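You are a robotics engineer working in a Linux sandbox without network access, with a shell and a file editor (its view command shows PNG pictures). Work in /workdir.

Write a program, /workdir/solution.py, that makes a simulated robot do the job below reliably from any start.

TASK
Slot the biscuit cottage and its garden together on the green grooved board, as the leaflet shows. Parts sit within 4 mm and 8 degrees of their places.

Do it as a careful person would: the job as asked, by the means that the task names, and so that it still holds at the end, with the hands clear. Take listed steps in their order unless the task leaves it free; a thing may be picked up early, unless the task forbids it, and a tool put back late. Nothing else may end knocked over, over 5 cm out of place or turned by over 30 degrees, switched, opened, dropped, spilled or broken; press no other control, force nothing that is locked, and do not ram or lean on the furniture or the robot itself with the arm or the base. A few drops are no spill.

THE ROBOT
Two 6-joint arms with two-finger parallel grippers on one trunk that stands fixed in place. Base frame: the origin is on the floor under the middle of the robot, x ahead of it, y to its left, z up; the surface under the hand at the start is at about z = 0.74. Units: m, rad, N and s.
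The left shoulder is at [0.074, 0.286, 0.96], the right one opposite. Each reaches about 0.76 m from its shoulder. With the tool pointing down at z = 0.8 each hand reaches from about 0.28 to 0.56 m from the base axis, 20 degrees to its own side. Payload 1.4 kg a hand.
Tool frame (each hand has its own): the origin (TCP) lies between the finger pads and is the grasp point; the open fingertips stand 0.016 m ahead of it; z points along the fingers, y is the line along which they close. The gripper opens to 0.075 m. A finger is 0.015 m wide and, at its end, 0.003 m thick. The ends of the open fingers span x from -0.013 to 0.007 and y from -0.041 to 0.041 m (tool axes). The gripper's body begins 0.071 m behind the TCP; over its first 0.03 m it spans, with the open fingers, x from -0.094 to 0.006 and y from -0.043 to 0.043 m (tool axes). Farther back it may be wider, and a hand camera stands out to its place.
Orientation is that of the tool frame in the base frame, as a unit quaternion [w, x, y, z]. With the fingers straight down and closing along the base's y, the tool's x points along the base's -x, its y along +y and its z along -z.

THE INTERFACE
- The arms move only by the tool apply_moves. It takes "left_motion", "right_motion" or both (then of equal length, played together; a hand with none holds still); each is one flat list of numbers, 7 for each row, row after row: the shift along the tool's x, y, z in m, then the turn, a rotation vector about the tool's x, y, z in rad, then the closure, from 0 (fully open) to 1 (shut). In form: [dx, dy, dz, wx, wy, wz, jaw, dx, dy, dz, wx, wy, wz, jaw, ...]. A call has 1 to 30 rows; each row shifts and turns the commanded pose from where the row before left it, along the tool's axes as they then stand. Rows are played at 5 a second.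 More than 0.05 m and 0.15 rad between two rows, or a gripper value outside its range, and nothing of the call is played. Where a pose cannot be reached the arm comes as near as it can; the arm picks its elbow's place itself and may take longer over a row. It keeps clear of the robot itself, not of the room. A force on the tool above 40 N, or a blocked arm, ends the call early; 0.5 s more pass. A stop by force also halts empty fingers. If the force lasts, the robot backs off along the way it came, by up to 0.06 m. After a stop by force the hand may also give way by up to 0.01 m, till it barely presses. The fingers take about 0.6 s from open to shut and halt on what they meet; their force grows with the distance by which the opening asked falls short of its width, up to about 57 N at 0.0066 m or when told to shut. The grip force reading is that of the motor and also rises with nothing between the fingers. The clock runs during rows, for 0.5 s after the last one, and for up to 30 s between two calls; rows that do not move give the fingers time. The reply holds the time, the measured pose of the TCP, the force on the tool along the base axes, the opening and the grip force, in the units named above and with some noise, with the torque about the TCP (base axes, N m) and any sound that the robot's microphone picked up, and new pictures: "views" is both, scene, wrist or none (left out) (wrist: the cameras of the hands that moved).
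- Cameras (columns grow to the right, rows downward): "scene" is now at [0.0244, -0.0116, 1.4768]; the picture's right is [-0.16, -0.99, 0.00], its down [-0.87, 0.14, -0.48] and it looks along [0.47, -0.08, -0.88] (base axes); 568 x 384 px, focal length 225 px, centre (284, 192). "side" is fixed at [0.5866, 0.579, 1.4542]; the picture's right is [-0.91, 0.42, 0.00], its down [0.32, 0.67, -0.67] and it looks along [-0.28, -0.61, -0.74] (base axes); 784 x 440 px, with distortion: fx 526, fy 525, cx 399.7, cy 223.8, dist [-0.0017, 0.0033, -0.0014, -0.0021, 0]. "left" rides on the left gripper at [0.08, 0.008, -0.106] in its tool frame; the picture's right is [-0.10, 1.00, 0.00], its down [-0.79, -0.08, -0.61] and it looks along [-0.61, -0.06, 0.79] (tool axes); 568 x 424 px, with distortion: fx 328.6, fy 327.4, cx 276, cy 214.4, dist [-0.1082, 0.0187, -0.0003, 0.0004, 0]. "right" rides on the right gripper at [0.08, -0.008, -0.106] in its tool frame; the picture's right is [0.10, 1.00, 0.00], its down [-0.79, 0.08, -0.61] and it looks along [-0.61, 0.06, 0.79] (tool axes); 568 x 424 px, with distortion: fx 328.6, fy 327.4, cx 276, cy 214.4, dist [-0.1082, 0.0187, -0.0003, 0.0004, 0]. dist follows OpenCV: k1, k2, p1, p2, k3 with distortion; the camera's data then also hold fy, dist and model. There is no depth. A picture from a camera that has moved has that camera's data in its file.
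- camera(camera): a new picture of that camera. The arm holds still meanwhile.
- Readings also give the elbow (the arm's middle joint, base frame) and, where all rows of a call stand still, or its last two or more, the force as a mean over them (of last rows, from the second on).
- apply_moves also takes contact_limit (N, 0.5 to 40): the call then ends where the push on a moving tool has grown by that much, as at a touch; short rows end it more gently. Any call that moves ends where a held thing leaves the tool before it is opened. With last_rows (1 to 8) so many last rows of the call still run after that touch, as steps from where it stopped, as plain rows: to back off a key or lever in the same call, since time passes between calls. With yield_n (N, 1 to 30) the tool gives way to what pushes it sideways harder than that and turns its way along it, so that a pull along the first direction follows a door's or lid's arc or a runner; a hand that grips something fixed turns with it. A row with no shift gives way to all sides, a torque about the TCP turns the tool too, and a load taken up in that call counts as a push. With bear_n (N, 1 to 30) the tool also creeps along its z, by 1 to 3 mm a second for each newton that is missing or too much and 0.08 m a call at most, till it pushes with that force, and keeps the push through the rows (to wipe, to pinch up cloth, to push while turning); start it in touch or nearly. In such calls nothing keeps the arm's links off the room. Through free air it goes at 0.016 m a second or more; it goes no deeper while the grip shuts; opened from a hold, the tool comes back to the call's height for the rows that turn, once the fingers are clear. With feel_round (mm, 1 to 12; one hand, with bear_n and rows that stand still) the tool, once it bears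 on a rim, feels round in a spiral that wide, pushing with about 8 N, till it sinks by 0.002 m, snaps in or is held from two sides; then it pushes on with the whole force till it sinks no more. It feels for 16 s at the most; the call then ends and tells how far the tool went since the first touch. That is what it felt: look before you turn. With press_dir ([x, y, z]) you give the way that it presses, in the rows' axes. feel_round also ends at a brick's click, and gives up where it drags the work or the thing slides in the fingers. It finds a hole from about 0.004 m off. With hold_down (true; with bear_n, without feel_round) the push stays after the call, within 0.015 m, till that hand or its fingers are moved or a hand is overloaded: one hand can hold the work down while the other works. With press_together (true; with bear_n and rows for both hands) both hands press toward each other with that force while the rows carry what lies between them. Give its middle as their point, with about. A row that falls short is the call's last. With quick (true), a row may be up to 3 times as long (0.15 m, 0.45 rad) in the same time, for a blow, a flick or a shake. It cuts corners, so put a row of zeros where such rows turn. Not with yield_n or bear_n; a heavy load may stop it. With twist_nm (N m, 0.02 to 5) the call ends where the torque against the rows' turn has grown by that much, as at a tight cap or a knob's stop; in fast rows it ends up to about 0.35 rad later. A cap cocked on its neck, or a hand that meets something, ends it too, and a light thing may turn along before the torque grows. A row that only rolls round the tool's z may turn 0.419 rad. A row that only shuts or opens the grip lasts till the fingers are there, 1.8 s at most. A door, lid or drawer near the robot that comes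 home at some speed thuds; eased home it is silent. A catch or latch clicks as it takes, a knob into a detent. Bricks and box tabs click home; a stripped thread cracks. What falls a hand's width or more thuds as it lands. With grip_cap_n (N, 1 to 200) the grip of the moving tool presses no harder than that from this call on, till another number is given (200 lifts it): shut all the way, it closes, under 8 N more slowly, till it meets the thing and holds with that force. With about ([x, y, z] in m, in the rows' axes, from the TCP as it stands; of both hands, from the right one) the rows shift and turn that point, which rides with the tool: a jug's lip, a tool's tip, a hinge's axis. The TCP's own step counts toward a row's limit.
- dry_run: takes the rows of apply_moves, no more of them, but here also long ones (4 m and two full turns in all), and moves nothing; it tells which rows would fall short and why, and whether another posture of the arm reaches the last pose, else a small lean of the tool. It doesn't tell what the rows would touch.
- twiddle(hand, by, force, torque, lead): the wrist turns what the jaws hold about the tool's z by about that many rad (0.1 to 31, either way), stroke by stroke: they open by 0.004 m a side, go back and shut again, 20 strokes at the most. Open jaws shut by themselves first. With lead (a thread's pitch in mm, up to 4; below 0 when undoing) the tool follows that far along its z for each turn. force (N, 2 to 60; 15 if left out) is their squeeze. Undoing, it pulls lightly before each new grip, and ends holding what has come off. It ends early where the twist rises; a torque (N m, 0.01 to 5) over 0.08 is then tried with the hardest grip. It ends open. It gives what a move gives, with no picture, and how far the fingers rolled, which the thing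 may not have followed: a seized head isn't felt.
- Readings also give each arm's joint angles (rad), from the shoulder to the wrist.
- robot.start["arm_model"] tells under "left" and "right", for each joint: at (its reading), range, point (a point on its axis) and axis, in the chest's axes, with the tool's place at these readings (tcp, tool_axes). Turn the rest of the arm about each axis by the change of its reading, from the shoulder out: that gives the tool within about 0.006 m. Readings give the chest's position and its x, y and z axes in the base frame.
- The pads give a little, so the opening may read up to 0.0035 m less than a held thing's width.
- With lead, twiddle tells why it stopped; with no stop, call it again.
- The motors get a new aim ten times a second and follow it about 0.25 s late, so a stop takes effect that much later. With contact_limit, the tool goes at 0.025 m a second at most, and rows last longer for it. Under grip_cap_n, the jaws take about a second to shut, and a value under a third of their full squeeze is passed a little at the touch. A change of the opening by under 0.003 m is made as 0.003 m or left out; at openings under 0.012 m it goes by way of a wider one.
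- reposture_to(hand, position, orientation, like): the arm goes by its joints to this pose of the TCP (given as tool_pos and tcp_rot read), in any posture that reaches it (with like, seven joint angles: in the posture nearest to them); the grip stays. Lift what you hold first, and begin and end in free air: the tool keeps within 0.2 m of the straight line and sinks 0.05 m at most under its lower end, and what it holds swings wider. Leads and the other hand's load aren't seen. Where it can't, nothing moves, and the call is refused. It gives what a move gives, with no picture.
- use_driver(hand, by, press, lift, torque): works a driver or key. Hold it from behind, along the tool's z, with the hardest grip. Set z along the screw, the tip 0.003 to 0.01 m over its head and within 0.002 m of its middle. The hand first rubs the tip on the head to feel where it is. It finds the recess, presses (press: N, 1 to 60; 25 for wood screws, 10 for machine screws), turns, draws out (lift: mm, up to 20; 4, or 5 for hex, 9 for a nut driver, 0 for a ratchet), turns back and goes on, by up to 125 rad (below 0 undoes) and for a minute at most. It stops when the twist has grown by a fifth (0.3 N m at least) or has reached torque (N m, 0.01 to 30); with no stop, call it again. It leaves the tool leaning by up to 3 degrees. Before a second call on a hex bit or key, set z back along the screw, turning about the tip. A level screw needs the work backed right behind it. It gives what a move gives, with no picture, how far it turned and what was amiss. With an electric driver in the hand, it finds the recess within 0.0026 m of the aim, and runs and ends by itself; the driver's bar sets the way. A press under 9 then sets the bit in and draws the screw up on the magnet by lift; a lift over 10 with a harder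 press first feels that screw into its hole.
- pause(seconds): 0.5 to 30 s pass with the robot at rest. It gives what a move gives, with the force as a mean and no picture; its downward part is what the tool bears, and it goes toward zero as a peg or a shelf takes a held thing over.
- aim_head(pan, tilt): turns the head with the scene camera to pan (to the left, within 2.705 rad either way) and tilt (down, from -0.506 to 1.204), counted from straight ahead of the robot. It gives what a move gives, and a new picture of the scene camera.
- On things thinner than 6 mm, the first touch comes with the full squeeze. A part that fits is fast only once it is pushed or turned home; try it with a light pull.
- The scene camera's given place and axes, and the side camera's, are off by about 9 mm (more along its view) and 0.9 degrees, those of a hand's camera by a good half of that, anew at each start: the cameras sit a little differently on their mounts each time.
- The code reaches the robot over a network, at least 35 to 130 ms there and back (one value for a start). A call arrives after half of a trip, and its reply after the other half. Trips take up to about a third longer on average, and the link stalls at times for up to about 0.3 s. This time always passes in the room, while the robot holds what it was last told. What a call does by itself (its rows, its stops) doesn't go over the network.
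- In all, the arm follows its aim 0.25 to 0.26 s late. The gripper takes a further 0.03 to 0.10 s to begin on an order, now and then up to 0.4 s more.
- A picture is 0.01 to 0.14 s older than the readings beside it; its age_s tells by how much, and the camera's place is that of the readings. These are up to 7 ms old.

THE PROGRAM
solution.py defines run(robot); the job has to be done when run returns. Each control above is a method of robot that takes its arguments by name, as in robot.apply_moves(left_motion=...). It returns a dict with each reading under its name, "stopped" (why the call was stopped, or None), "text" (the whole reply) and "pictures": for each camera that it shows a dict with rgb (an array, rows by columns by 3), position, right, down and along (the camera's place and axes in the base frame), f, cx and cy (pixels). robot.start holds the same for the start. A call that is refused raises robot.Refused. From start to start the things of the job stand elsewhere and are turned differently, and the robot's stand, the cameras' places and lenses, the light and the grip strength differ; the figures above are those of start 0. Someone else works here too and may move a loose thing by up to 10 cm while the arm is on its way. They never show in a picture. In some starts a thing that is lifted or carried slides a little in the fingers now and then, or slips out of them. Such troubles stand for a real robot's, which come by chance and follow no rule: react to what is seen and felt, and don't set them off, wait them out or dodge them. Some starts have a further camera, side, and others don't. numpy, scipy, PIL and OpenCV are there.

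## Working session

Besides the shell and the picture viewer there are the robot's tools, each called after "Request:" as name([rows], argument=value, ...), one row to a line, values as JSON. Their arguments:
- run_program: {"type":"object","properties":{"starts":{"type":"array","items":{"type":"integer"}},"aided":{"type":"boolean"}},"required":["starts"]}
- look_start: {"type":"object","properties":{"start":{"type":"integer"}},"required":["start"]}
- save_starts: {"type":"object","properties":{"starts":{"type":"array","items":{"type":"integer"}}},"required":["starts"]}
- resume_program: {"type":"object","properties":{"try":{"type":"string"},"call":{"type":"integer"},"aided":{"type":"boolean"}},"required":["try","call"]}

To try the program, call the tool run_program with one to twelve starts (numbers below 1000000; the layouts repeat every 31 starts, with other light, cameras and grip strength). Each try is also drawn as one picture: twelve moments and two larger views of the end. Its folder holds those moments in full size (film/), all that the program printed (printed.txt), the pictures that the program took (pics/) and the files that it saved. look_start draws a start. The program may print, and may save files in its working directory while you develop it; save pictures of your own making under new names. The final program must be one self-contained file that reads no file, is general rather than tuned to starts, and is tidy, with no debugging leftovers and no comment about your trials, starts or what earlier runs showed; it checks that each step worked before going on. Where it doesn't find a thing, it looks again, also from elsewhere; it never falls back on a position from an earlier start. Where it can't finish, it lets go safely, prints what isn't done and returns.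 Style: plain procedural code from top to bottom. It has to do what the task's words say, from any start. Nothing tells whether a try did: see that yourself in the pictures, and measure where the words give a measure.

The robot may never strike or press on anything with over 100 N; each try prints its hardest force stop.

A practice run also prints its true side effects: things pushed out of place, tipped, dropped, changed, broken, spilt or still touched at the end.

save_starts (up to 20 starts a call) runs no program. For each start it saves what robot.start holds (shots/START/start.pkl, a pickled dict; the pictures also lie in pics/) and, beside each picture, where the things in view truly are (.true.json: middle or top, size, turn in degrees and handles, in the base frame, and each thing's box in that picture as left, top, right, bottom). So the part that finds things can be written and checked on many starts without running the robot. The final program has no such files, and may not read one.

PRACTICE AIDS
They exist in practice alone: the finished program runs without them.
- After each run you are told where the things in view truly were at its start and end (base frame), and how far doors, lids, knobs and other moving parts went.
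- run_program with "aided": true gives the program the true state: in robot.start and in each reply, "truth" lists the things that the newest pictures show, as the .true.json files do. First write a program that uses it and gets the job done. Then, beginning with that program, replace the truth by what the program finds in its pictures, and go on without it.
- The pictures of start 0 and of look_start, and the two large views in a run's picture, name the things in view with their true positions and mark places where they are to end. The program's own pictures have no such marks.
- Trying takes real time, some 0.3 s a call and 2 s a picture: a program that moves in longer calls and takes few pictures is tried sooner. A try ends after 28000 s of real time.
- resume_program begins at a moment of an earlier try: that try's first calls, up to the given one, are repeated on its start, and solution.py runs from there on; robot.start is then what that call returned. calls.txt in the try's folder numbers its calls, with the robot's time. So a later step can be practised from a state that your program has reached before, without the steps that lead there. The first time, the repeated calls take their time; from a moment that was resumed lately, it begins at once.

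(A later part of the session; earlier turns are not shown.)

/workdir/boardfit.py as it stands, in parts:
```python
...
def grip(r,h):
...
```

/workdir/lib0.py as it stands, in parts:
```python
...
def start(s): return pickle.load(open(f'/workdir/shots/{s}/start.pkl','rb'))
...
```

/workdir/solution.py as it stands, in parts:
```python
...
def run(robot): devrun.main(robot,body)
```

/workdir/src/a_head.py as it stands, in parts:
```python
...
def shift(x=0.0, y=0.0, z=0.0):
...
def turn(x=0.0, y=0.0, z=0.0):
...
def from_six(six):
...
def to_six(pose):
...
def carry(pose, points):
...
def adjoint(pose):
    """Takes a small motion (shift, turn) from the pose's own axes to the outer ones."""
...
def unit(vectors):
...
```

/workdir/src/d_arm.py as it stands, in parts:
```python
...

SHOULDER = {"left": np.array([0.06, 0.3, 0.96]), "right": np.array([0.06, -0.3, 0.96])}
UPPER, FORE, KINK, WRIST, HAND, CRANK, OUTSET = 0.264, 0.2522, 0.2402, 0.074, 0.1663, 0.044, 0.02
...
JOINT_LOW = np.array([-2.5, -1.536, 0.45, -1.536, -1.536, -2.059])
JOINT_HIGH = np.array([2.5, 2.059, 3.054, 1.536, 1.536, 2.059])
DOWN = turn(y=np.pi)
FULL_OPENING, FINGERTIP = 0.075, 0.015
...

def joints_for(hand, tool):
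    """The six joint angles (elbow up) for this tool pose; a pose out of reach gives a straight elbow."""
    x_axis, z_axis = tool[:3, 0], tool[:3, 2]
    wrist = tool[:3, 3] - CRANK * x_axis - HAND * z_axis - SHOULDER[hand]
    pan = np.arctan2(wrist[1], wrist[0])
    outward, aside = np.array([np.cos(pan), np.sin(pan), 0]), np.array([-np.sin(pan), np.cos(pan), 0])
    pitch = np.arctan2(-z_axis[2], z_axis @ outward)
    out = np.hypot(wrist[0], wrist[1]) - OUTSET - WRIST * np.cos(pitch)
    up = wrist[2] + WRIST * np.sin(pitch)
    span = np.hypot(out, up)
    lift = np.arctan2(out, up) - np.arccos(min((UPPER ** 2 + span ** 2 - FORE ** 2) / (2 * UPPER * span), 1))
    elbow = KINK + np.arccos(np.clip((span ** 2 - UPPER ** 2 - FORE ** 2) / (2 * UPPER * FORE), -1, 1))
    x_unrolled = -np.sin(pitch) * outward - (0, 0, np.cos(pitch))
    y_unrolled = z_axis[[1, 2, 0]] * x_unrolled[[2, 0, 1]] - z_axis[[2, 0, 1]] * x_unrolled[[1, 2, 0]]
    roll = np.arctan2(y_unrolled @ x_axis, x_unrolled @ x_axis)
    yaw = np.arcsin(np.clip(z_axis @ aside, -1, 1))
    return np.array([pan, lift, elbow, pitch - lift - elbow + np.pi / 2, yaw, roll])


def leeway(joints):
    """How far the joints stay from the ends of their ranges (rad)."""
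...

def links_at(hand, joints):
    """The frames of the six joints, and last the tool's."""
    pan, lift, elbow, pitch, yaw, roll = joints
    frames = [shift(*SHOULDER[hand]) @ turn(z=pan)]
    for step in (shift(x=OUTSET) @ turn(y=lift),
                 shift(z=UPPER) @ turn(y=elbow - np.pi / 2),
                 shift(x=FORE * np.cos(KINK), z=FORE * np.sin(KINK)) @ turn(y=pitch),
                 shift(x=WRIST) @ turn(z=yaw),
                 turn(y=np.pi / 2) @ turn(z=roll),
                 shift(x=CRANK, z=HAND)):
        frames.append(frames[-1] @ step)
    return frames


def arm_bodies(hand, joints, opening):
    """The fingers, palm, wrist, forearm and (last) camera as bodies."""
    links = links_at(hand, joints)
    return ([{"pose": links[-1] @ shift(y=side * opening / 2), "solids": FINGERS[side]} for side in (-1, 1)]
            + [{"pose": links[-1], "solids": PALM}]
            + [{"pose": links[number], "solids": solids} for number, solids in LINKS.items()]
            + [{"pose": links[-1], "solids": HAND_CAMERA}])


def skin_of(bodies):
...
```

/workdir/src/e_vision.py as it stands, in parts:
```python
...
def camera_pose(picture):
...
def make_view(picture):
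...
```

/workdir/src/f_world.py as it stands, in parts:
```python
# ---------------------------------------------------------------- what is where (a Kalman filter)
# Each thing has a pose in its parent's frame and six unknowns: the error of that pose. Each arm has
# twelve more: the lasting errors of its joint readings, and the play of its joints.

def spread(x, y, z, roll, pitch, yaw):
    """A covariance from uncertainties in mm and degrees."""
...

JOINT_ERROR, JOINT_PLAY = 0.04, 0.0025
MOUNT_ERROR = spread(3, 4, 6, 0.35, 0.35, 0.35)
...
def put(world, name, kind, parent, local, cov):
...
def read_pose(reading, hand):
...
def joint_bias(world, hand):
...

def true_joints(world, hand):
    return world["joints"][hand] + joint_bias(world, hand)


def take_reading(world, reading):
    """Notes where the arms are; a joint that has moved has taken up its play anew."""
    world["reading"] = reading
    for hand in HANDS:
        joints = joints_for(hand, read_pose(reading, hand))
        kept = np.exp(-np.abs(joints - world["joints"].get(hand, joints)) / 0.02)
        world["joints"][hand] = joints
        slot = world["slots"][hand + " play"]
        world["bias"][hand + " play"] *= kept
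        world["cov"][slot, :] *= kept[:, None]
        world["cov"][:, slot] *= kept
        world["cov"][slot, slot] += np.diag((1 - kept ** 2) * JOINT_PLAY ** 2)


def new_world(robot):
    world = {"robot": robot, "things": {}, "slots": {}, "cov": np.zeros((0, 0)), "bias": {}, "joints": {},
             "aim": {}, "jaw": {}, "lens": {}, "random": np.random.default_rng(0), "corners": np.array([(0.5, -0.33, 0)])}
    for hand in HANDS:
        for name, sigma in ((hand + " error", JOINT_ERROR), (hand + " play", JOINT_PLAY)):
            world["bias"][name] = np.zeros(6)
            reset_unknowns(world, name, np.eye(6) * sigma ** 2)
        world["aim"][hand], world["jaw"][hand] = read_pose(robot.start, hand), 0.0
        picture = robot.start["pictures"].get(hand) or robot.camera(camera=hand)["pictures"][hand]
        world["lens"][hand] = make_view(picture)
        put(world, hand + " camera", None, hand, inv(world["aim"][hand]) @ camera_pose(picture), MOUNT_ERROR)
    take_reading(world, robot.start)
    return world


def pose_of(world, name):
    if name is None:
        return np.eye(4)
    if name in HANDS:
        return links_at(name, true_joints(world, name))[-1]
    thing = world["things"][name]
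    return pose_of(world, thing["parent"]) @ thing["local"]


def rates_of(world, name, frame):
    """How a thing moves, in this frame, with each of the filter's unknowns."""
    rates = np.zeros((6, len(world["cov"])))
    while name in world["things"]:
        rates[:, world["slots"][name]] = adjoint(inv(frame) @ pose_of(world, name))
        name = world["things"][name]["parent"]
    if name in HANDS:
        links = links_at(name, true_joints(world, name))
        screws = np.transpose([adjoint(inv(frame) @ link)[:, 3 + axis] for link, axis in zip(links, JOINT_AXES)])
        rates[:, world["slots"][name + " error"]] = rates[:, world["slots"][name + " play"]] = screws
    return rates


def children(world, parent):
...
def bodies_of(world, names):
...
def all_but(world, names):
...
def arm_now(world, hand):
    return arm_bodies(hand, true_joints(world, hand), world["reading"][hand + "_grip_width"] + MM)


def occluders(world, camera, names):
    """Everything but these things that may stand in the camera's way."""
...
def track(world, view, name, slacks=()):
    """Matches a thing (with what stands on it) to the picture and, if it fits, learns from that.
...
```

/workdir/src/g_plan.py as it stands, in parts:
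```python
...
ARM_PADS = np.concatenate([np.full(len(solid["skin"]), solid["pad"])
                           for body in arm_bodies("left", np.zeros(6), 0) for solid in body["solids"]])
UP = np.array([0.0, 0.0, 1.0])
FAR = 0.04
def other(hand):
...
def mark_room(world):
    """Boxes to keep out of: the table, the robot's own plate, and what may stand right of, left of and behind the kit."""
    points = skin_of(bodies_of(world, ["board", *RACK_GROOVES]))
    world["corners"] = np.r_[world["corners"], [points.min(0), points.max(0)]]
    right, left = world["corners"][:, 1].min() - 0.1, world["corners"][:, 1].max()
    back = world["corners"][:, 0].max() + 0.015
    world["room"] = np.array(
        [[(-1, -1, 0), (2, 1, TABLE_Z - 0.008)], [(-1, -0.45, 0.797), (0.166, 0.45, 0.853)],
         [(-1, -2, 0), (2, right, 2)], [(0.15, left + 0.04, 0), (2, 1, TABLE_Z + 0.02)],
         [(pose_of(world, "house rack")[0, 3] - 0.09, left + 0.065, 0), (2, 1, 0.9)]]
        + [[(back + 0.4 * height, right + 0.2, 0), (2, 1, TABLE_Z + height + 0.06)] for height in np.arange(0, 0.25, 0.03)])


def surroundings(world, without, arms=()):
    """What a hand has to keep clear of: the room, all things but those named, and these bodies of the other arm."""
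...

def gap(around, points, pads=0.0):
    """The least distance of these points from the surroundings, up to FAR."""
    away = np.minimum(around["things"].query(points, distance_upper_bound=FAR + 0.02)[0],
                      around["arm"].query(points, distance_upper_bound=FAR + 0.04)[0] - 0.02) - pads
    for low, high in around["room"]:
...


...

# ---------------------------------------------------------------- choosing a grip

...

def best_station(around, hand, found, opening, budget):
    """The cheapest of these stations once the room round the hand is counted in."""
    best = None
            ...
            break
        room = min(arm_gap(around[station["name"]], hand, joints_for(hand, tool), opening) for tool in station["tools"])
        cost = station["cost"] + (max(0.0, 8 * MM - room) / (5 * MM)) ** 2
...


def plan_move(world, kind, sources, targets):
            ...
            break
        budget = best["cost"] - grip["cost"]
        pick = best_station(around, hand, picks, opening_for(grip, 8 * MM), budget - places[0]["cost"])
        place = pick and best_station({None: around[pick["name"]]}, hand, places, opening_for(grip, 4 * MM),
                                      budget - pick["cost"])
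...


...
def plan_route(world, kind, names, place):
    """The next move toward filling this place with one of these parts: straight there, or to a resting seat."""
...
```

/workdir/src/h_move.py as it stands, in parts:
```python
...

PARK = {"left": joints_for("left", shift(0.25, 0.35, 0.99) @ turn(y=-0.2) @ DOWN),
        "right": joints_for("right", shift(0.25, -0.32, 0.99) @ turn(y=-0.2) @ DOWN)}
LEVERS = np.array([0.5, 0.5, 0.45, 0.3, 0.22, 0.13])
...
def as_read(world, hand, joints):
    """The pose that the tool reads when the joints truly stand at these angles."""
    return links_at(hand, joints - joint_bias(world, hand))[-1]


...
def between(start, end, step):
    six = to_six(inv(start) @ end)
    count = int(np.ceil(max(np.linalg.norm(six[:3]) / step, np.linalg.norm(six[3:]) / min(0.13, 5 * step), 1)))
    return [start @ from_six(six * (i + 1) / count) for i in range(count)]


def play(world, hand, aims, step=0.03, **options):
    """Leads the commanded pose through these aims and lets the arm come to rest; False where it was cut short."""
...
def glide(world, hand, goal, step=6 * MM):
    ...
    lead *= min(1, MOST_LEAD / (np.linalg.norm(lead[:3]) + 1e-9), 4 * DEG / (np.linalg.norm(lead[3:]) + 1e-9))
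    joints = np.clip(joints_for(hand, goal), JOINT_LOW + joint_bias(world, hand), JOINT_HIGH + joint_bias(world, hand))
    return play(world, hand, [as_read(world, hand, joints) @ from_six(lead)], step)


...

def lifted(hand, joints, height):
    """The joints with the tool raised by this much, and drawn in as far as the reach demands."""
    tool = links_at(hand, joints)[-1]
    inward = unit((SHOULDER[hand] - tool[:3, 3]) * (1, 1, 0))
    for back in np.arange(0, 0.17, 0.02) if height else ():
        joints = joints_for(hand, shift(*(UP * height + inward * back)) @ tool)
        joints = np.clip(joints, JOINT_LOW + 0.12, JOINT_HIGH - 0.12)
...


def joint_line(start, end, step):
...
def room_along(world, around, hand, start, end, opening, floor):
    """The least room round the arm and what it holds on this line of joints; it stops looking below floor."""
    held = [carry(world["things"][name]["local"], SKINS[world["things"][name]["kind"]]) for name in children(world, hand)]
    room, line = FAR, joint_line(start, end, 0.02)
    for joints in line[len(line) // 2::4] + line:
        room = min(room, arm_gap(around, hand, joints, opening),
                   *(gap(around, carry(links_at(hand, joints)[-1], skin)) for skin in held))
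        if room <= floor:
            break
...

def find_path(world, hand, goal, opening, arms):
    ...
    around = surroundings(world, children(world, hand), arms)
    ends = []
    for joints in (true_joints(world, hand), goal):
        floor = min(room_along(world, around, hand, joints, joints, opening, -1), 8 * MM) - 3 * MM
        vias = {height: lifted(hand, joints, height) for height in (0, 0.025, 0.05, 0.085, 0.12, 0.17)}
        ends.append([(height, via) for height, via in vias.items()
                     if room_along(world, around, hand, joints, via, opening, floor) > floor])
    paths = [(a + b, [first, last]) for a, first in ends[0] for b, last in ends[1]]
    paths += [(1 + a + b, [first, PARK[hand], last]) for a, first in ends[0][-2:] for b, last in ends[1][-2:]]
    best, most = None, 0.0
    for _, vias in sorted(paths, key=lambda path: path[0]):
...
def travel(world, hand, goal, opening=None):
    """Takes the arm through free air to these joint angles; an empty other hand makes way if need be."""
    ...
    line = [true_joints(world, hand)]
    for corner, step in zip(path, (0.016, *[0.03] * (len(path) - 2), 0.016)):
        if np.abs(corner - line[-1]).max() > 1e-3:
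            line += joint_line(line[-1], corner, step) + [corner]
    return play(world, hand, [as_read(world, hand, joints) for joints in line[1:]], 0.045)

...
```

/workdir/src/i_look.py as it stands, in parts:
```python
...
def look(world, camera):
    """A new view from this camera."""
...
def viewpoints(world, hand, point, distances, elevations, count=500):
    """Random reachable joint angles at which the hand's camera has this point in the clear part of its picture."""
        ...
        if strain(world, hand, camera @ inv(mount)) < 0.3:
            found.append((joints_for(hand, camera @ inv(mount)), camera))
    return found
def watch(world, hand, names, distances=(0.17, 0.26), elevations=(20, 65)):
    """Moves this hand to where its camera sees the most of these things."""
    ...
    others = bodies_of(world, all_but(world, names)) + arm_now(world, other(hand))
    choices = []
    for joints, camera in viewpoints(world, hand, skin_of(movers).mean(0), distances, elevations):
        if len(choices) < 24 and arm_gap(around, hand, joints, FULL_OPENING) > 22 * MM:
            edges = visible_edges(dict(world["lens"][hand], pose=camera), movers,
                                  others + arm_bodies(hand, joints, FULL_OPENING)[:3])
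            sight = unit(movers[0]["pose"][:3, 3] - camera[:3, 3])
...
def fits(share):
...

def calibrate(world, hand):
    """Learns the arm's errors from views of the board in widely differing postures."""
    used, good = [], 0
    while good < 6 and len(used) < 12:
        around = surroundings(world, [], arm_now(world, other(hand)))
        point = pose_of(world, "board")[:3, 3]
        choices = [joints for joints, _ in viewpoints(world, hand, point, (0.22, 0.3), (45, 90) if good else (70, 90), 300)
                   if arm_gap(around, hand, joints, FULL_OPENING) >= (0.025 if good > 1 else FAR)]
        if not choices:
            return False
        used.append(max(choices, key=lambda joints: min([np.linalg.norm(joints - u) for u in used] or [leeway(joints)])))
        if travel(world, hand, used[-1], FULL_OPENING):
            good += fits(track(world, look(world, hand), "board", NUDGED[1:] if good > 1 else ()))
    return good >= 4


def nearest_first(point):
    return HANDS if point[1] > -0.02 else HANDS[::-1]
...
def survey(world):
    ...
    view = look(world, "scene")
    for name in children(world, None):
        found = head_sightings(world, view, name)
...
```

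```bash
cd /workdir && cat >> devw.py <<'E'
def load(run):
    import glob
    L=pickle.load(open(glob.glob(f'/workdir/runs/{run}*/log.pkl')[0],'rb'));return L
def at(L,i,key='world'):
    import copy
    e=L[i];w=copy.deepcopy(e.get(key,e['world']));p=dict(e['pic']);p['rgb']=cv2.imdecode(p['rgb'],1)
    v=make_view(p);v['camera']=e['camera']+' camera';v['pose']=pose_of(w,v['camera'])
    w['lens']={}
    for h in HANDS:
        q=dict(next(x for x in L if x['camera']==h)['pic']);q['rgb']=cv2.imdecode(q['rgb'],1);w['lens'][h]=make_view(q)
    return w,v
E
cat > t.py <<'E'
from devw import *
import cProfile,pstats,core
L=load('010');w,v=at(L,16,'after')
print(len(ARM_PADS),len(skin_of(bodies_of(w,all_but(w,[])))))
s=w['slots'];print(np.sqrt(np.diag(w['cov']))[s['board']]*1e3,np.sqrt(np.diag(w['cov']))[s['left camera']]*1e3,np.sqrt(np.diag(w['cov']))[s['left error']]/DEG)
core.play=lambda *a,**k:True
def go():
    watch(w,'left',['wall 1']);watch(w,'right',['frog 7']);track(w,v,'roof 2');track(w,v,'house rack')
    plan_route(w,'cleft tree',['cleft tree 8'],PLACES['cleft tree'][0])
cProfile.run('go()','/tmp/p');pstats.Stats('/tmp/p').sort_stats('cumtime').print_stats(22)
E
OMP_NUM_THREADS=1 python t.py | cut -c1-150 | grep -v '^$'
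```

```text
1838 36309
[0.78580782 0.53796841 0.00999708 0.17316795 0.17322456 1.78494157] [0.79231906 0.34409387 0.63330541 1.29836289 3.73248725 4.71666953] [0.10781004 0.
Mon Dec 28 01:57:22 2026    /tmp/p
         808648 function calls (807282 primitive calls) in 5.248 seconds
   Ordered by: cumulative time
   List reduced from 255 to 22 due to restriction <22>
   ncalls  tottime  percall  cumtime  percall filename:lineno(function)
        1    0.000    0.000    5.248    5.248 {built-in method builtins.exec}
        1    0.000    0.000    5.248    5.248 <string>:1(<module>)
        1    0.000    0.000    5.248    5.248 /workdir/t.py:7(go)
        2    0.002    0.001    4.933    2.466 /workdir/src/i_look.py:90(watch)
      519    0.002    0.000    4.332    0.008 /workdir/src/g_plan.py:42(arm_gap)
      519    3.452    0.007    4.212    0.008 /workdir/src/g_plan.py:32(gap)
        4    0.000    0.000    3.304    0.826 /workdir/src/i_look.py:104(<genexpr>)
        2    0.000    0.000    3.304    1.652 {built-in method builtins.any}
        2    0.000    0.000    3.304    1.652 /workdir/src/h_move.py:114(travel)
        2    0.000    0.000    3.297    1.649 /workdir/src/h_move.py:93(find_path)
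       34    0.003    0.000    3.280    0.096 /workdir/src/h_move.py:81(room_along)
8788/8422    0.002    0.000    2.099    0.000 {built-in method builtins.min}
       12    0.000    0.000    2.041    0.170 /workdir/src/h_move.py:106(<genexpr>)
    84409    0.795    0.000    0.795    0.000 {method 'reduce' of 'numpy.ufunc' objects}
       55    0.009    0.000    0.558    0.010 /workdir/src/e_vision.py:53(visible_edges)
      110    0.169    0.002    0.505    0.005 /workdir/src/b_solids.py:128(cast)
    31824    0.012    0.000    0.438    0.000 {method 'min' of 'numpy.ndarray' objects}
    19632    0.007    0.000    0.312    0.000 {method 'max' of 'numpy.ndarray' objects}
        1    0.001    0.001    0.206    0.206 /workdir/src/g_plan.py:208(plan_route)
        1    0.000    0.000    0.205    0.205 /workdir/src/g_plan.py:167(plan_move)
```

```bash
cd /workdir && cat > t.py <<'E'
from devw import *
from scipy.optimize import least_squares
L=load('010');M=[]
for i in range(1,13):
    w,v=at(L,i,'after');B=pose_of(w,'board');mov=bodies_of(w,['board']);h=L[i]['camera']
    r=fit(v,mov,occluders(w,v['camera'],['board']),B,spread(2,2,2,.5,.5,.5))
    M.append((h,w['joints'][h],inv(v['pose'])@B@from_six(r['six']),r['cov']+FIT_ERROR))
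w0=at(L,0)[0];mount={h:w0['things'][h+' camera']['local'] for h in HANDS};w=at(L,12,'after')[0]
def res(x,M,tb=None):
    B=shift(x[24],x[25],.74)@turn(z=x[26]);o=[x[:6]/.04,x[12:18]/.04,x[6:12]/np.sqrt(np.diag(MOUNT_ERROR)),x[18:24]/np.sqrt(np.diag(MOUNT_ERROR))]
    o.append((x[24:27]-(.424,-.014,-94*DEG))/((.0004,.0004,.005) if tb else (.05,.05,.1)))
    for k,(h,q,rel,C) in enumerate(M):
        a=12*HANDS.index(h);p=x[27+6*k:33+6*k]
        cam=links_at(h,q+x[a:a+6]+p)[-1]@mount[h]@from_six(x[a+6:a+12])
        o+=[np.linalg.solve(np.linalg.cholesky(C),to_six(inv(B)@cam@rel)),p/JOINT_PLAY]
    return np.concatenate(o)
for tb in (0,1):
    x0=np.r_[np.zeros(24),.424,-.014,-94*DEG,np.zeros(72)];s=least_squares(res,x0,args=(M,tb),x_scale=.001);x=s.x;sd=np.sqrt(np.diag(np.linalg.inv(s.jac.T@s.jac)))
    print('cost',2*s.cost,'board',(x[24:27]*[1e3,1e3,1/DEG]).round(1),(sd[24:27]*[1e3,1e3,1/DEG]).round(1))
    for a in (0,12): print((x[a:a+6]/DEG).round(1),(sd[a:a+6]/DEG).round(1),(x[a+6:a+12]*1e3).round(1),(sd[a+6:a+12]*1e3).round(1))
for h in HANDS: print('ekf',(w['bias'][h+' error']/DEG).round(1),(to_six(inv(mount[h])@w['things'][h+' camera']['local'])*1e3).round(1))
E
OMP_NUM_THREADS=1 python t.py
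```

```text
cost 59.90414886561848 board [435.3  -1.5 -92. ] [0.6 1.  0.1]
[ 1.3 -0.4  1.  -1.7  2.1 -0.8] [0.1 0.2 0.3 0.1 0.1 0.4] [6.1 4.3 4.1 4.1 8.9 2.6] [0.8 0.4 0.7 1.4 3.8 4.7]
[ 1.5  0.1 -0.3 -4.5  0.4 -1. ] [0.1 0.2 0.2 0.1 0.1 0.4] [ 6.2 -5.4  6.3  3.1  0.8 -3.8] [0.8 0.4 0.7 1.3 3.8 4.7]
cost 498.50531531554054 board [427.7 -12.1 -93. ] [0.3 0.4 0.1]
[-0.4 -0.2  0.7 -1.6  2.3 -1.4] [0.1 0.2 0.2 0.1 0.1 0.4] [7.  4.3 3.8 3.9 6.7 0.1] [0.8 0.4 0.7 1.4 3.8 4.7]
[ 1.2 -2.1  3.4 -5.6  0.3 -0.4] [0.1 0.2 0.2 0.1 0.1 0.4] [ 6.2 -6.3  6.1  2.3  3.7 -1.3] [0.8 0.3 0.7 1.3 3.8 4.7]
ekf [ 1.1 -0.2  0.7 -1.6  2.1 -0.8] [6.1 4.3 3.9 4.1 9.5 2.5]
ekf [ 1.3 -0.   0.  -4.6  0.4 -0.9] [ 6.4 -5.4  6.2  3.   1.2 -3.2]
```

```bash
cd /workdir && cat > t2.py <<'E'
exec(open('t.py').read().split('def res')[0])
Bt=shift(.424,-.014,.74)@turn(z=-94*DEG)
def tq(h,q):
    F=links_at(h,q);P=[(F[1][:3,3]+F[2][:3,3])/2,(F[2][:3,3]+F[3][:3,3])/2,F[4][:3,3],(F[4][:3,3]+F[6][:3,3])/2];m=[1.2,.9,.5,.8]
    return np.array([sum(mm*np.cross(p-F[j][:3,3],(0,0,-9.8))@F[j][:3,JOINT_AXES[j]] for k,(p,mm) in enumerate(zip(P,m)) if k+1>=min(j,4)) for j in range(6)])
for h in HANDS:
  m=[x for x in M if x[0]==h]
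  for mode in ('none','base','sag','scale','gain'):
    def res(x,show=0):
        e=x[12:18];o=[x[:6]/.04,x[6:12]/np.sqrt(np.diag(MOUNT_ERROR)),e/.02,x[18:21]/(.0004,.0004,.005)]
        B=shift(x[18],x[19])@Bt@turn(z=x[20])
        for k,(_,q,rel,C) in enumerate(m):
            p=x[21+6*k:27+6*k];qq=q+x[:6]+p+(e*tq(h,q) if mode=='sag' else 0)+(e*q if mode=='gain' else 0);rel=rel.copy()
            if mode=='scale': rel[:3,3]*=1+e[0]
            cam=(from_six(e) if mode=='base' else np.eye(4))@links_at(h,qq)[-1]@mount[h]@from_six(x[6:12])
            o+=[np.linalg.solve(np.linalg.cholesky(C),to_six(inv(B)@cam@rel)),p/JOINT_PLAY]
        return np.concatenate(o)
    s=least_squares(res,np.zeros(57),x_scale=.001);x=s.x
    print(h,mode,round(2*s.cost),(x[:6]/DEG).round(1),(x[6:12]*1e3).round(1),(x[12:18]*1e3).round(1),(x[18:21]*1e3).round(1))
  for _,q,rel,C in m: print('   ',q.round(2),(to_six(inv(links_at(h,q)[-1])@Bt@inv(rel)@inv(mount[h]))*([1e3]*3+[1/DEG]*3)).round(1))
E
OMP_NUM_THREADS=1 python t2.py
```

```text
left none 27 [-0.7 -0.5  1.2 -1.7  2.1 -0.8] [6.1 4.3 4.1 4.1 9.  2.8] [-0.  0.  0. -0.  0.  0.] [ 0.  -0.  -1.5]
left base 19 [-0.5 -0.5  1.  -1.6  1.8 -1. ] [6.4 4.4 3.7 3.6 8.2 1.9] [ 3.5  5.8 -2.5  5.9 -5.  -2.9] [-0.  -0.   0.3]
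left sag 25 [-0.7 -0.5  1.5 -1.6  2.1 -0.8] [6.  4.3 4.2 3.5 9.  2.8] [ 0.   0.1 -1.9 -4.1  0.1  8.5] [ 0.   0.  -1.5]
left scale 27 [-0.7 -0.5  1.2 -1.7  2.1 -0.8] [6.1 4.3 4.5 4.1 9.  2.8] [-1.5  0.  -0.  -0.  -0.  -0. ] [ 0.  -0.  -1.5]
left gain 24 [-0.9  0.   1.2 -2.   2.1 -0.8] [6.  5.1 3.3 2.7 9.1 3. ] [-6.5 -8.2 -1.2  4.9 -0.5  1.4] [ 0.1 -0.  -1.6]
    [-1.01  0.63  1.76  0.5   0.4   1.47] [-5.5  7.3 -1.6 -1.8  2.  -0.8]
    [-0.4   0.77  1.33  1.04 -0.5  -1.77] [-6.7  6.5  5.9  0.3 -2.  -0.1]
    [-0.48  0.32  2.6  -0.57 -0.35 -1.72] [-7.6  6.1 -0.7  0.7 -1.2 -0.2]
    [-1.06  0.75  1.34  1.04  0.51 -0.03] [-8.2  6.7  0.3 -2.5 -1.  -1.1]
    [-0.4   0.83  1.21  1.13 -0.55  0.25] [-6.7  8.5  4.2 -2.8 -0.1  0.3]
    [-0.95  0.2   2.59 -0.41  0.42  1.92] [-3.6  6.7 -3.9 -1.2  2.2 -0.9]
right none 411 [ 1.2 -2.3  3.8 -5.7  0.4 -0.9] [ 6.8 -6.3  6.6  3.3  2.1 -3.2] [ 0.  0. -0.  0. -0. -0.] [ 2.9  1.8 26.4]
right base 27 [-0.2  0.4 -0.2 -4.6  0.7 -0.9] [ 5.9 -5.8  6.9  3.3  0.7 -3.7] [-13.7  -1.7   0.2  -2.4  -6.5  -4.9] [0.  0.  0.3]
right sag 338 [ 1.1 -2.2 -1.3 -6.   0.4 -0.9] [ 7.4 -6.   6.2  5.3  3.4 -2.6] [-0.  -0.7 25.1  3.9 14.8 58.1] [ 2.3  1.3 26.9]
right scale 410 [ 1.2 -2.3  3.8 -5.7  0.4 -0.9] [ 7.  -5.6  3.1  3.4  2.1 -3.3] [14.  0. -0. -0. -0. -0.] [ 2.9  1.8 26.6]
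right gain 172 [ 0.7 -1.3 10.3 -6.   0.4 -0.9] [ 6.6 -3.3  3.9  6.5  1.5 -3.5] [ 12.5 -39.3 -51.7 -27.4  -4.8  -3. ] [ 1.   0.3 27.1]
    [0.52 0.64 1.51 0.84 0.16 1.42] [ 9.   9.6  5.5 -4.5 -0.4 -1.3]
    [ 0.81  0.25  2.52 -0.24 -0.2  -1.73] [-9.  -4.5 -2.5  4.5  0.7 -0. ]
    [ 1.05  1.07  0.94  1.37 -0.64 -1.15] [-15.3   7.3   5.2   2.9  -1.5   2.2]
    [ 0.56  0.31  2.47 -0.27  0.13  1.85] [14.5  9.6 -2.9 -4.5  1.6 -1.6]
    [0.25 1.06 0.99 1.29 0.65 0.06] [ 4.   6.7 16.7 -0.7 -3.7 -4. ]
    [ 0.94  0.67  1.44  0.96 -0.52  0.27] [-0.9 20.5  3.  -1.2 -3.2  1.6]
```

```bash
cd /workdir && python - <<'E'
from devw import *
for s in (0,2,3,5,9,22,28):
    st=start(s)
    print(s,[(st['arm_model'][h]['point'][0],(joints_for(h,read_pose(st,h))-np.delete(st[h+'_joint angles'],2)*[-1,1,1,1,1,1]).round(3)) for h in HANDS],st['chest axes'][0])
L=load('010')
for i in (7,8,9,11):
    w,v=at(L,i);r=w['reading'];print(w['joints']['right'].round(3),r['right_joint angles'],r['chest position'],r['chest axes'][0],(inv(read_pose(r,'right'))@camera_pose(L[i]['pic']))[:3,3].round(4))
E
```

```text
0 [([0.06, 0.3, -0.0409], array([-0.   ,  0.001, -0.002,  0.001, -1.571, -1.577])), ([0.06, -0.3, -0.0409], array([ 0.6  , -0.   ,  0.   ,  0.002, -1.559,  0.   ]))] [1.0, 0.0, 0.0]
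2 [([0.06, 0.3, -0.0409], array([ 0.   ,  0.   , -0.001,  0.   , -1.572, -1.452])), ([0.06, -0.3, -0.0409], array([ 0.429, -0.001, -0.   ,  0.   , -1.558,  0.   ]))] [1.0, 0.0, 0.0]
3 [([0.06, 0.3, -0.0409], array([ 0.001, -0.001, -0.001, -0.001, -1.57 ,  0.636])), ([0.06, -0.3, -0.0409], array([ 0.076, -0.   ,  0.001, -0.001, -1.556,  0.001]))] [1.0, 0.0, 0.0]
5 [([0.06, 0.3, -0.0409], array([ 0.001,  0.001,  0.001, -0.001, -1.57 , -1.202])), ([0.06, -0.3, -0.0409], array([ 0.496, -0.   ,  0.001, -0.001, -1.56 , -0.   ]))] [1.0, 0.0, 0.0]
9 [([0.06, 0.3, -0.0409], array([-0.001, -0.   , -0.   ,  0.   , -1.568,  0.812])), ([0.06, -0.3, -0.0409], array([ 0.587, -0.001,  0.003, -0.003, -1.56 ,  0.001]))] [1.0, 0.0, 0.0]
22 [([0.06, 0.3, -0.0409], array([ 0.   ,  0.001, -0.001,  0.001, -1.572,  0.626])), ([0.06, -0.3, -0.0409], array([ 0.363, -0.002,  0.001, -0.002, -1.559, -0.001]))] [1.0, 0.0, 0.0]
28 [([0.06, 0.3, -0.0409], array([ 0.001,  0.001, -0.002,  0.002, -1.571, -1.859])), ([0.06, -0.3, -0.0409], array([-0.528, -0.   , -0.001, -0.   , -1.562, -0.001]))] [1.0, 0.0, 0.0]
[0.518 0.638 1.512 0.844 0.16  1.422] [0.517, 0.639, 0.0, 1.51, 0.846, 1.412, 1.422] [0.0, 0.0, 0.9601] [1.0, 0.0, 0.0] [ 0.0791 -0.0078 -0.1061]
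[ 0.81   0.246  2.516 -0.238 -0.195 -1.732] [0.81, 0.244, 0.0, 2.517, -0.239, 1.766, -1.733] [0.0, 0.0, 0.9601] [1.0, 0.0, 0.0] [ 0.0797 -0.0074 -0.1061]
[ 1.05   1.071  0.944  1.371 -0.636 -1.149] [1.051, 1.073, 0.0, 0.939, 1.374, 2.206, -1.148] [0.0, 0.0, 0.9601] [1.0, 0.0, 0.0] [ 0.0793 -0.0076 -0.1059]
[0.252 1.056 0.993 1.287 0.651 0.063] [0.251, 1.056, 0.0, 0.995, 1.286, 0.92, 0.063] [0.0, 0.0, 0.9601] [1.0, 0.0, 0.0] [ 0.0797 -0.0082 -0.1061]
```

```bash
cd /workdir && cat > t2.py <<'E'
exec(open('t.py').read().split('def res')[0])
Bt=shift(.424,-.014,.74)@turn(z=-94*DEG);st=start(2)
for h in HANDS:
    m=[x for x in M if x[0]==h]
    def tool(x,q): return shift(*x[12:15])@links_at(h,q+x[:6])[-1]
    def res(x,show=0):
        o=[x[:6]/.04,x[6:12]/np.sqrt(np.diag(MOUNT_ERROR)),x[12:15]/.02,x[18:21]/(.0004,.0004,.005)]
        B=shift(x[18],x[19])@Bt@turn(z=x[20])
        for k,(_,q,rel,C) in enumerate(m):
            p=x[21+6*k:27+6*k]
            o+=[np.linalg.solve(np.linalg.cholesky(C),to_six(inv(B)@tool(x,q+p)@mount[h]@from_six(x[6:12])@rel)),p/JOINT_PLAY]
        return np.concatenate(o+[x[15:18]])
    s=least_squares(res,np.zeros(57),x_scale=.001);x=s.x;sd=np.sqrt(np.diag(np.linalg.inv(s.jac.T@s.jac)))
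    print(h,round(2*s.cost),(x[:6]/DEG).round(1),(x[6:12]*1e3).round(1),(x[12:15]*1e3).round(1),(sd[12:15]*1e3).round(1))
    sg=1 if h=='left' else -1
    for T in (read_pose(st,h),shift(.3,.3*sg,.8)@DOWN,shift(.4,.15*sg,.8)@DOWN,shift(.5,0,.8)@DOWN,shift(.4,.15*sg,.95)@DOWN): print('  ',T[:3,3],((tool(x,joints_for(h,T))-T)[:3,3]*1e3).round(1))
E
OMP_NUM_THREADS=1 python t2.py
```

```text
left 27 [-0.6 -0.5  1.1 -1.7  2.1 -0.8] [6.1 4.5 3.9 4.  9.1 2.9] [-0.6 -0.7 -0.5] [1.9 2.1 1.5]
   [0.2588 0.0794 1.0011] [ 2.9 -0.3 -4.2]
   [0.3 0.3 0.8] [-0.2  2.3 -2.3]
   [0.4  0.15 0.8 ] [ 1.4  0.4 -2.4]
   [0.5 0.  0.8] [-29.3  17.7  -7.6]
   [0.4  0.15 0.95] [ 2.4  0.  -3. ]
right 32 [-0.5  0.2 -0.2 -4.6  0.5 -1. ] [ 6.2 -5.7  6.9  3.5  0.7 -3.9] [-21.3   0.6   1.1] [1.7 2.1 1.4]
   [ 0.3142 -0.234   1.0171] [-1.3  3.1 -1.9]
   [ 0.3 -0.3  0.8] [-1.  -1.  -1.8]
   [ 0.4  -0.15  0.8 ] [-1.8  5.4 -1.8]
   [0.5 0.  0.8] [-35.8 -12.6  -7.3]
   [ 0.4  -0.15  0.95] [-1.7  5.4 -1.7]
```

```bash
cd /workdir && python - <<'E'
import re
def sub(f,*pairs):
    s=open('src/'+f).read()
    for a,b in pairs:
        assert a in s,(f,a)
        s=s.replace(a,b)
    open('src/'+f,'w').write(s)
sub('d_arm.py',
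('SHOULDER = {"left": np.array([0.06, 0.3, 0.96]), "right": np.array([0.06, -0.3, 0.96])}','SHOULDER = {"left": shift(0.06, 0.3, 0.96), "right": shift(0.06, -0.3, 0.96)}'),
('def joints_for(hand, tool):','def joints_for(shoulder, tool):'),
('tool[:3, 3] - CRANK * x_axis - HAND * z_axis - SHOULDER[hand]','tool[:3, 3] - CRANK * x_axis - HAND * z_axis - shoulder[:3, 3]'),
('def links_at(hand, joints):','def links_at(shoulder, joints):'),
('[shift(*SHOULDER[hand]) @ turn(z=pan)]','[shoulder @ turn(z=pan)]'),
('def arm_bodies(hand, joints, opening):','def arm_bodies(shoulder, joints, opening):'),
('links = links_at(hand, joints)','links = links_at(shoulder, joints)'))
sub('f_world.py',
('''# Each thing has a pose in its parent's frame and six unknowns: the error of that pose. Each arm has
# twelve more''','''# Each thing (shoulders and cameras too) has a pose in its parent's frame and six unknowns: the error
# of that pose. Each arm has twelve more'''),
(''': the lasting errors of its joint readings, and the play of its joints.''',''': the lasting errors of its joint readings, and their play.'''),
('JOINT_ERROR, JOINT_PLAY = 0.04, 0.0025','JOINT_ERROR, JOINT_PLAY, TOOL_ERROR = 0.045, 0.0025, 4 * MM\nSHOULDER_ERROR = spread(15, 15, 15, 1e-4, 1e-4, 1e-4)'),
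('joints = joints_for(hand, read_pose(reading, hand))','joints = joints_for(SHOULDER[hand], read_pose(reading, hand))'),
('''        world["aim"][hand], world''','''        put(world, hand + " shoulder", None, None, SHOULDER[hand], SHOULDER_ERROR)
        world["aim"][hand], world'''),
('''    take_reading(world, robot.start)
''','''    take_reading(world, robot.start)
    for hand in HANDS:
        rates = rates_of(world, hand, pose_of(world, hand))[:3]
        both = world["cov"] @ rates.T
        world["cov"] -= both @ np.linalg.solve(rates @ both + np.eye(3) * TOOL_ERROR ** 2, both.T)
'''),
('''def new_world(robot):
''','''def new_world(robot):
    """The arms as they read at the start: their joints may be well off, but the tools lie near where they read."""
'''),
('return links_at(name, true_joints(world, name))[-1]','return links_at(shoulder_of(world, name), true_joints(world, name))[-1]'),
('''        links = links_at(name, true_joints(world, name))
''','''        links = links_at(shoulder_of(world, name), true_joints(world, name))
        rates[:, world["slots"][name + " shoulder"]] = adjoint(inv(frame) @ shoulder_of(world, name))
'''),
('def true_joints(','def shoulder_of(world, hand):\n    return world["things"][hand + " shoulder"]["local"]\n\n\ndef true_joints('),
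('return arm_bodies(hand, true_joints','return arm_bodies(shoulder_of(world, hand), true_joints'))
s=open('src/g_plan.py').read()
a=s.index('def gap(around');b=s.index('# ---------------------------------------------------------------- choosing')
s=s[:a]+'''def gap(around, points, pads):
    """The least distance of these padded points from the surroundings, up to FAR."""
    low, high, least = points.min(0) - FAR, points.max(0) + FAR, FAR
    for tree, margin in ((around["things"], 0.0), (around["arm"], 0.02)):
        limit = least + margin + pads
        near = ((points > tree.mins - limit[:, None]) & (points < tree.maxes + limit[:, None])).all(1)
        if near.any():
            away = tree.query(points[near], eps=0.1, distance_upper_bound=limit[near].max())[0]
            least = min(least, (away - pads[near]).min() - margin)
    for box in around["room"][((around["room"][:, 0] < high) & (around["room"][:, 1] > low)).all(1)]:
        outside = points - np.clip(points, *box)
        least = min(least, np.sqrt(np.einsum("ij,ij->i", outside, outside).min()))
    return least


def arm_gap(around, shoulder, joints, opening):
    return gap(around, skin_of(arm_bodies(shoulder, joints, opening)), ARM_PADS)


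def strain(world, hand, tool):
    """The cost of a tool pose near the arm's limits; infinite beyond them."""
    joints = joints_for(shoulder_of(world, hand), tool) - joint_bias(world, hand)
    spare = leeway(joints)
    return 6 * max(0.0, 0.16 - spare) + 2 * max(0.0, 1.0 - joints[2]) if spare > 0.04 else np.inf


'''+s[b:]
open('src/g_plan.py','w').write(s)
sub('g_plan.py',('arm_bodies("left", np.zeros(6), 0)','arm_bodies(np.eye(4), np.zeros(6), 0)'),
('def best_station(around, hand,','def best_station(around, shoulder,'),
('''        room = min(arm_gap(around[station["name"]], hand, joints_for(hand, tool), opening) for tool in station["tools"])''',
'''        room = min(arm_gap(around[station["name"]], shoulder, joints_for(shoulder, tool), opening)
                   for tool in station["tools"])'''),
('budget = best["cost"] - grip["cost"]','budget, shoulder = best["cost"] - grip["cost"], shoulder_of(world, hand)'),
('best_station(around, hand, picks','best_station(around, shoulder, picks'),
('around[pick["name"]]}, hand, places','around[pick["name"]]}, shoulder, places'),
('(0.166, 0.45, 0.853)','(0.168, 0.45, 0.854)'))
sub('h_move.py',
('''PARK = {"left": joints_for("left", shift(0.25, 0.35, 0.99) @ turn(y=-0.2) @ DOWN),
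        "right": joints_for("right", shift(0.25, -0.32, 0.99) @ turn(y=-0.2) @ DOWN)}''','''PARK = {hand: joints_for(SHOULDER[hand], shift(0.25, y, 0.99) @ turn(y=-0.2) @ DOWN)
        for hand, y in zip(HANDS, (0.35, -0.32))}'''),
('links_at(hand, joints - joint_bias','links_at(SHOULDER[hand], joints - joint_bias'),
('''    joints = np.clip(joints_for(hand, goal), JOINT_LOW + joint_bias(world, hand), JOINT_HIGH + joint_bias(world, hand))
    return play(world, hand, [as_read(world, hand, joints) @ from_six(lead)], step)''','''    joints = np.clip(joints_for(shoulder_of(world, hand), goal) - joint_bias(world, hand), JOINT_LOW, JOINT_HIGH)
    return play(world, hand, [links_at(SHOULDER[hand], joints)[-1] @ from_six(lead)], step)'''),
('def lifted(hand, joints','def lifted(shoulder, joints'),
('''    tool = links_at(hand, joints)[-1]
    inward = unit((SHOULDER[hand] - tool[:3, 3])''','''    tool = links_at(shoulder, joints)[-1]
    inward = unit((shoulder - tool)[:3, 3]'''),
('[:3, 3] * (1, 1, 0))','[:3, 3] * (1, 1, 0))'),
('joints = joints_for(hand, shift(*(UP','joints = joints_for(shoulder, shift(*(UP'),
('''    held = [carry(world["things"][name]["local"], SKINS[world["things"][name]["kind"]]) for name in children(world, hand)]
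    room, line = FAR, joint_line(start, end, 0.02)
    for joints in line[len(line) // 2::4] + line:
        room = min(room, arm_gap(around, hand, joints, opening),
                   *(gap(around, carry(links_at(hand, joints)[-1], skin)) for skin in held))
''','''    held = carry(inv(pose_of(world, hand)), np.r_[np.zeros((0, 3)), *(
        skin_of(bodies_of(world, [name]))[::4] for name in children(world, hand))])
    room, line = FAR, joint_line(start, end, 0.022)
    for joints in line[::4] + line[2::4] + line[1::2]:
        arm = arm_bodies(shoulder_of(world, hand), joints, opening)
        room = min(room, gap(around, np.r_[skin_of(arm)[::2], carry(arm[2]["pose"], held)],
                             np.r_[ARM_PADS[::2], np.zeros(len(held))]))
'''),
('lifted(hand, joints, height) for','lifted(shoulder_of(world, hand), joints, height) for'),
('''    ends = []
    for joints in (true''','''    ends = []
    for joints in (true'''),
('''        ends.append([(height, via) for height, via in vias.items()
                     if room_along(world, around, hand, joints, via, opening, floor) > floor])
''','''        ends.append([])
        for height, via in vias.items():
            if room_along(world, around, hand, ends[-1][-1][1] if ends[-1] else via, via, opening, floor) <= floor:
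                break
            ends[-1].append((height, via))
'''),
('''    paths = [(a + b, [first, last]) for a, first in ends[0] for b, last in ends[1]]
    paths += [(1 + a + b, [first, PARK[hand], last]) for a, first in ends[0][-2:] for b, last in ends[1][-2:]]
''','''    paths = [(a + b, [first, last]) for a, first in ends[0] for b, last in ends[1]]
    paths += [(1 + a + b, [first, PARK[hand], last]) for a, first in ends[0][-2:] for b, last in ends[1][-2:]]
'''),
('(0.016, *[0.03] * (len(path) - 2), 0.016)','(0.025, *[0.05] * (len(path) - 2), 0.02)'),
('min(0.13, 5 * step)','min(0.145, 5 * step)'),
('for joints in line[1:]], 0.045)','for joints in line[1:]], 0.048)'))
sub('i_look.py',
('found.append((joints_for(hand, camera @ inv(mount)), camera))','found.append((joints_for(shoulder_of(world, hand), camera @ inv(mount)), camera))'),
('''    choices = []
    for joints, camera in''','''    shoulder, choices = shoulder_of(world, hand), []
    for joints, camera in'''),
('arm_gap(around, hand, joints, FULL_OPENING) > 22','arm_gap(around, shoulder, joints, FULL_OPENING) > 22'),
('arm_bodies(hand, joints, FULL','arm_bodies(shoulder, joints, FULL'))
s=open('src/i_look.py').read()
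a=s.index('def calibrate(');b=s.index('def nearest_first')
s=s[:a]+'''def calibrate(world, hand):
    """Learns the arm's errors from views of the board in widely differing postures; True if enough of them fit."""
    around = surroundings(world, [], arm_now(world, other(hand)))
    choices = [joints for joints, _ in viewpoints(world, hand, pose_of(world, "board")[:3, 3], (0.22, 0.3), (45, 90))
               if arm_gap(around, shoulder_of(world, hand), joints, FULL_OPENING) > 0.035]
    postures = []
    while choices and len(postures) < 5:
        postures.append(max(choices, key=lambda joints: min(np.linalg.norm(joints - p) for p in postures or [PARK[hand]])))
    postures.sort(key=lambda joints: joints[5] * np.sign(joints_sum(postures)))
    return sum(travel(world, hand, joints, FULL_OPENING) and fits(track(world, look(world, hand), "board"))
               for joints in postures) >= 3


'''.replace(' * np.sign(joints_sum(postures))','')+s[b:]
s=s.replace('for name in children(world, None)','for name in children(world, None)')
open('src/i_look.py','w').write(s)
E
grep -n "links_at(hand\|joints_for(hand\|arm_bodies(hand\|arm_gap(around, hand" src/*.py; sed -n '/^def find_path/,/^def parked/p' src/h_move.py
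```

```text
def find_path(world, hand, goal, opening, arms):
    """Up, across and down again, no higher than it takes: the corners in joints, and the room they leave."""
    around = surroundings(world, children(world, hand), arms)
    ends = []
    for joints in (true_joints(world, hand), goal):
        floor = min(room_along(world, around, hand, joints, joints, opening, -1), 8 * MM) - 3 * MM
        vias = {height: lifted(shoulder_of(world, hand), joints, height) for height in (0, 0.025, 0.05, 0.085, 0.12, 0.17)}
        ends.append([])
        for height, via in vias.items():
            if room_along(world, around, hand, ends[-1][-1][1] if ends[-1] else via, via, opening, floor) <= floor:
                break
            ends[-1].append((height, via))
    paths = [(a + b, [first, last]) for a, first in ends[0] for b, last in ends[1]]
    paths += [(1 + a + b, [first, PARK[hand], last]) for a, first in ends[0][-2:] for b, last in ends[1][-2:]]
    best, most = None, 0.0
    for _, vias in sorted(paths, key=lambda path: path[0]):
        room = min(room_along(world, around, hand, a, b, opening, most + 2 * MM) for a, b in zip(vias, vias[1:]))
        if room > most + 2 * MM:
            best, most = vias + [goal], room
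        if most > 28 * MM:
            break
    return best, most


def travel(world, hand, goal, opening=None):
    """Takes the arm through free air to these joint angles; an empty other hand makes way if need be."""
    width = max(opening or 0, world["reading"][hand + "_grip_width"])
    path, room = find_path(world, hand, goal, width, arm_now(world, other(hand)))
    if room < 20 * MM and not children(world, other(hand)) and not parked(world, other(hand)) and goal is not PARK[hand]:
        park(world, other(hand))
        path, room = find_path(world, hand, goal, width, arm_now(world, other(hand)))
    if room < 5 * MM:
        return False
    if opening is not None:
        set_opening(world, hand, opening)
    if np.linalg.norm(lead_of(world, hand)[:3]) > MOST_LEAD:
        world["aim"][hand] = read_pose(world["reading"], hand)
    line = [true_joints(world, hand)]
    for corner, step in zip(path, (0.025, *[0.05] * (len(path) - 2), 0.02)):
        if np.abs(corner - line[-1]).max() > 1e-3:
            line += joint_line(line[-1], corner, step) + [corner]
    return play(world, hand, [as_read(world, hand, joints) for joints in line[1:]], 0.048)


def parked(world, hand):
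```

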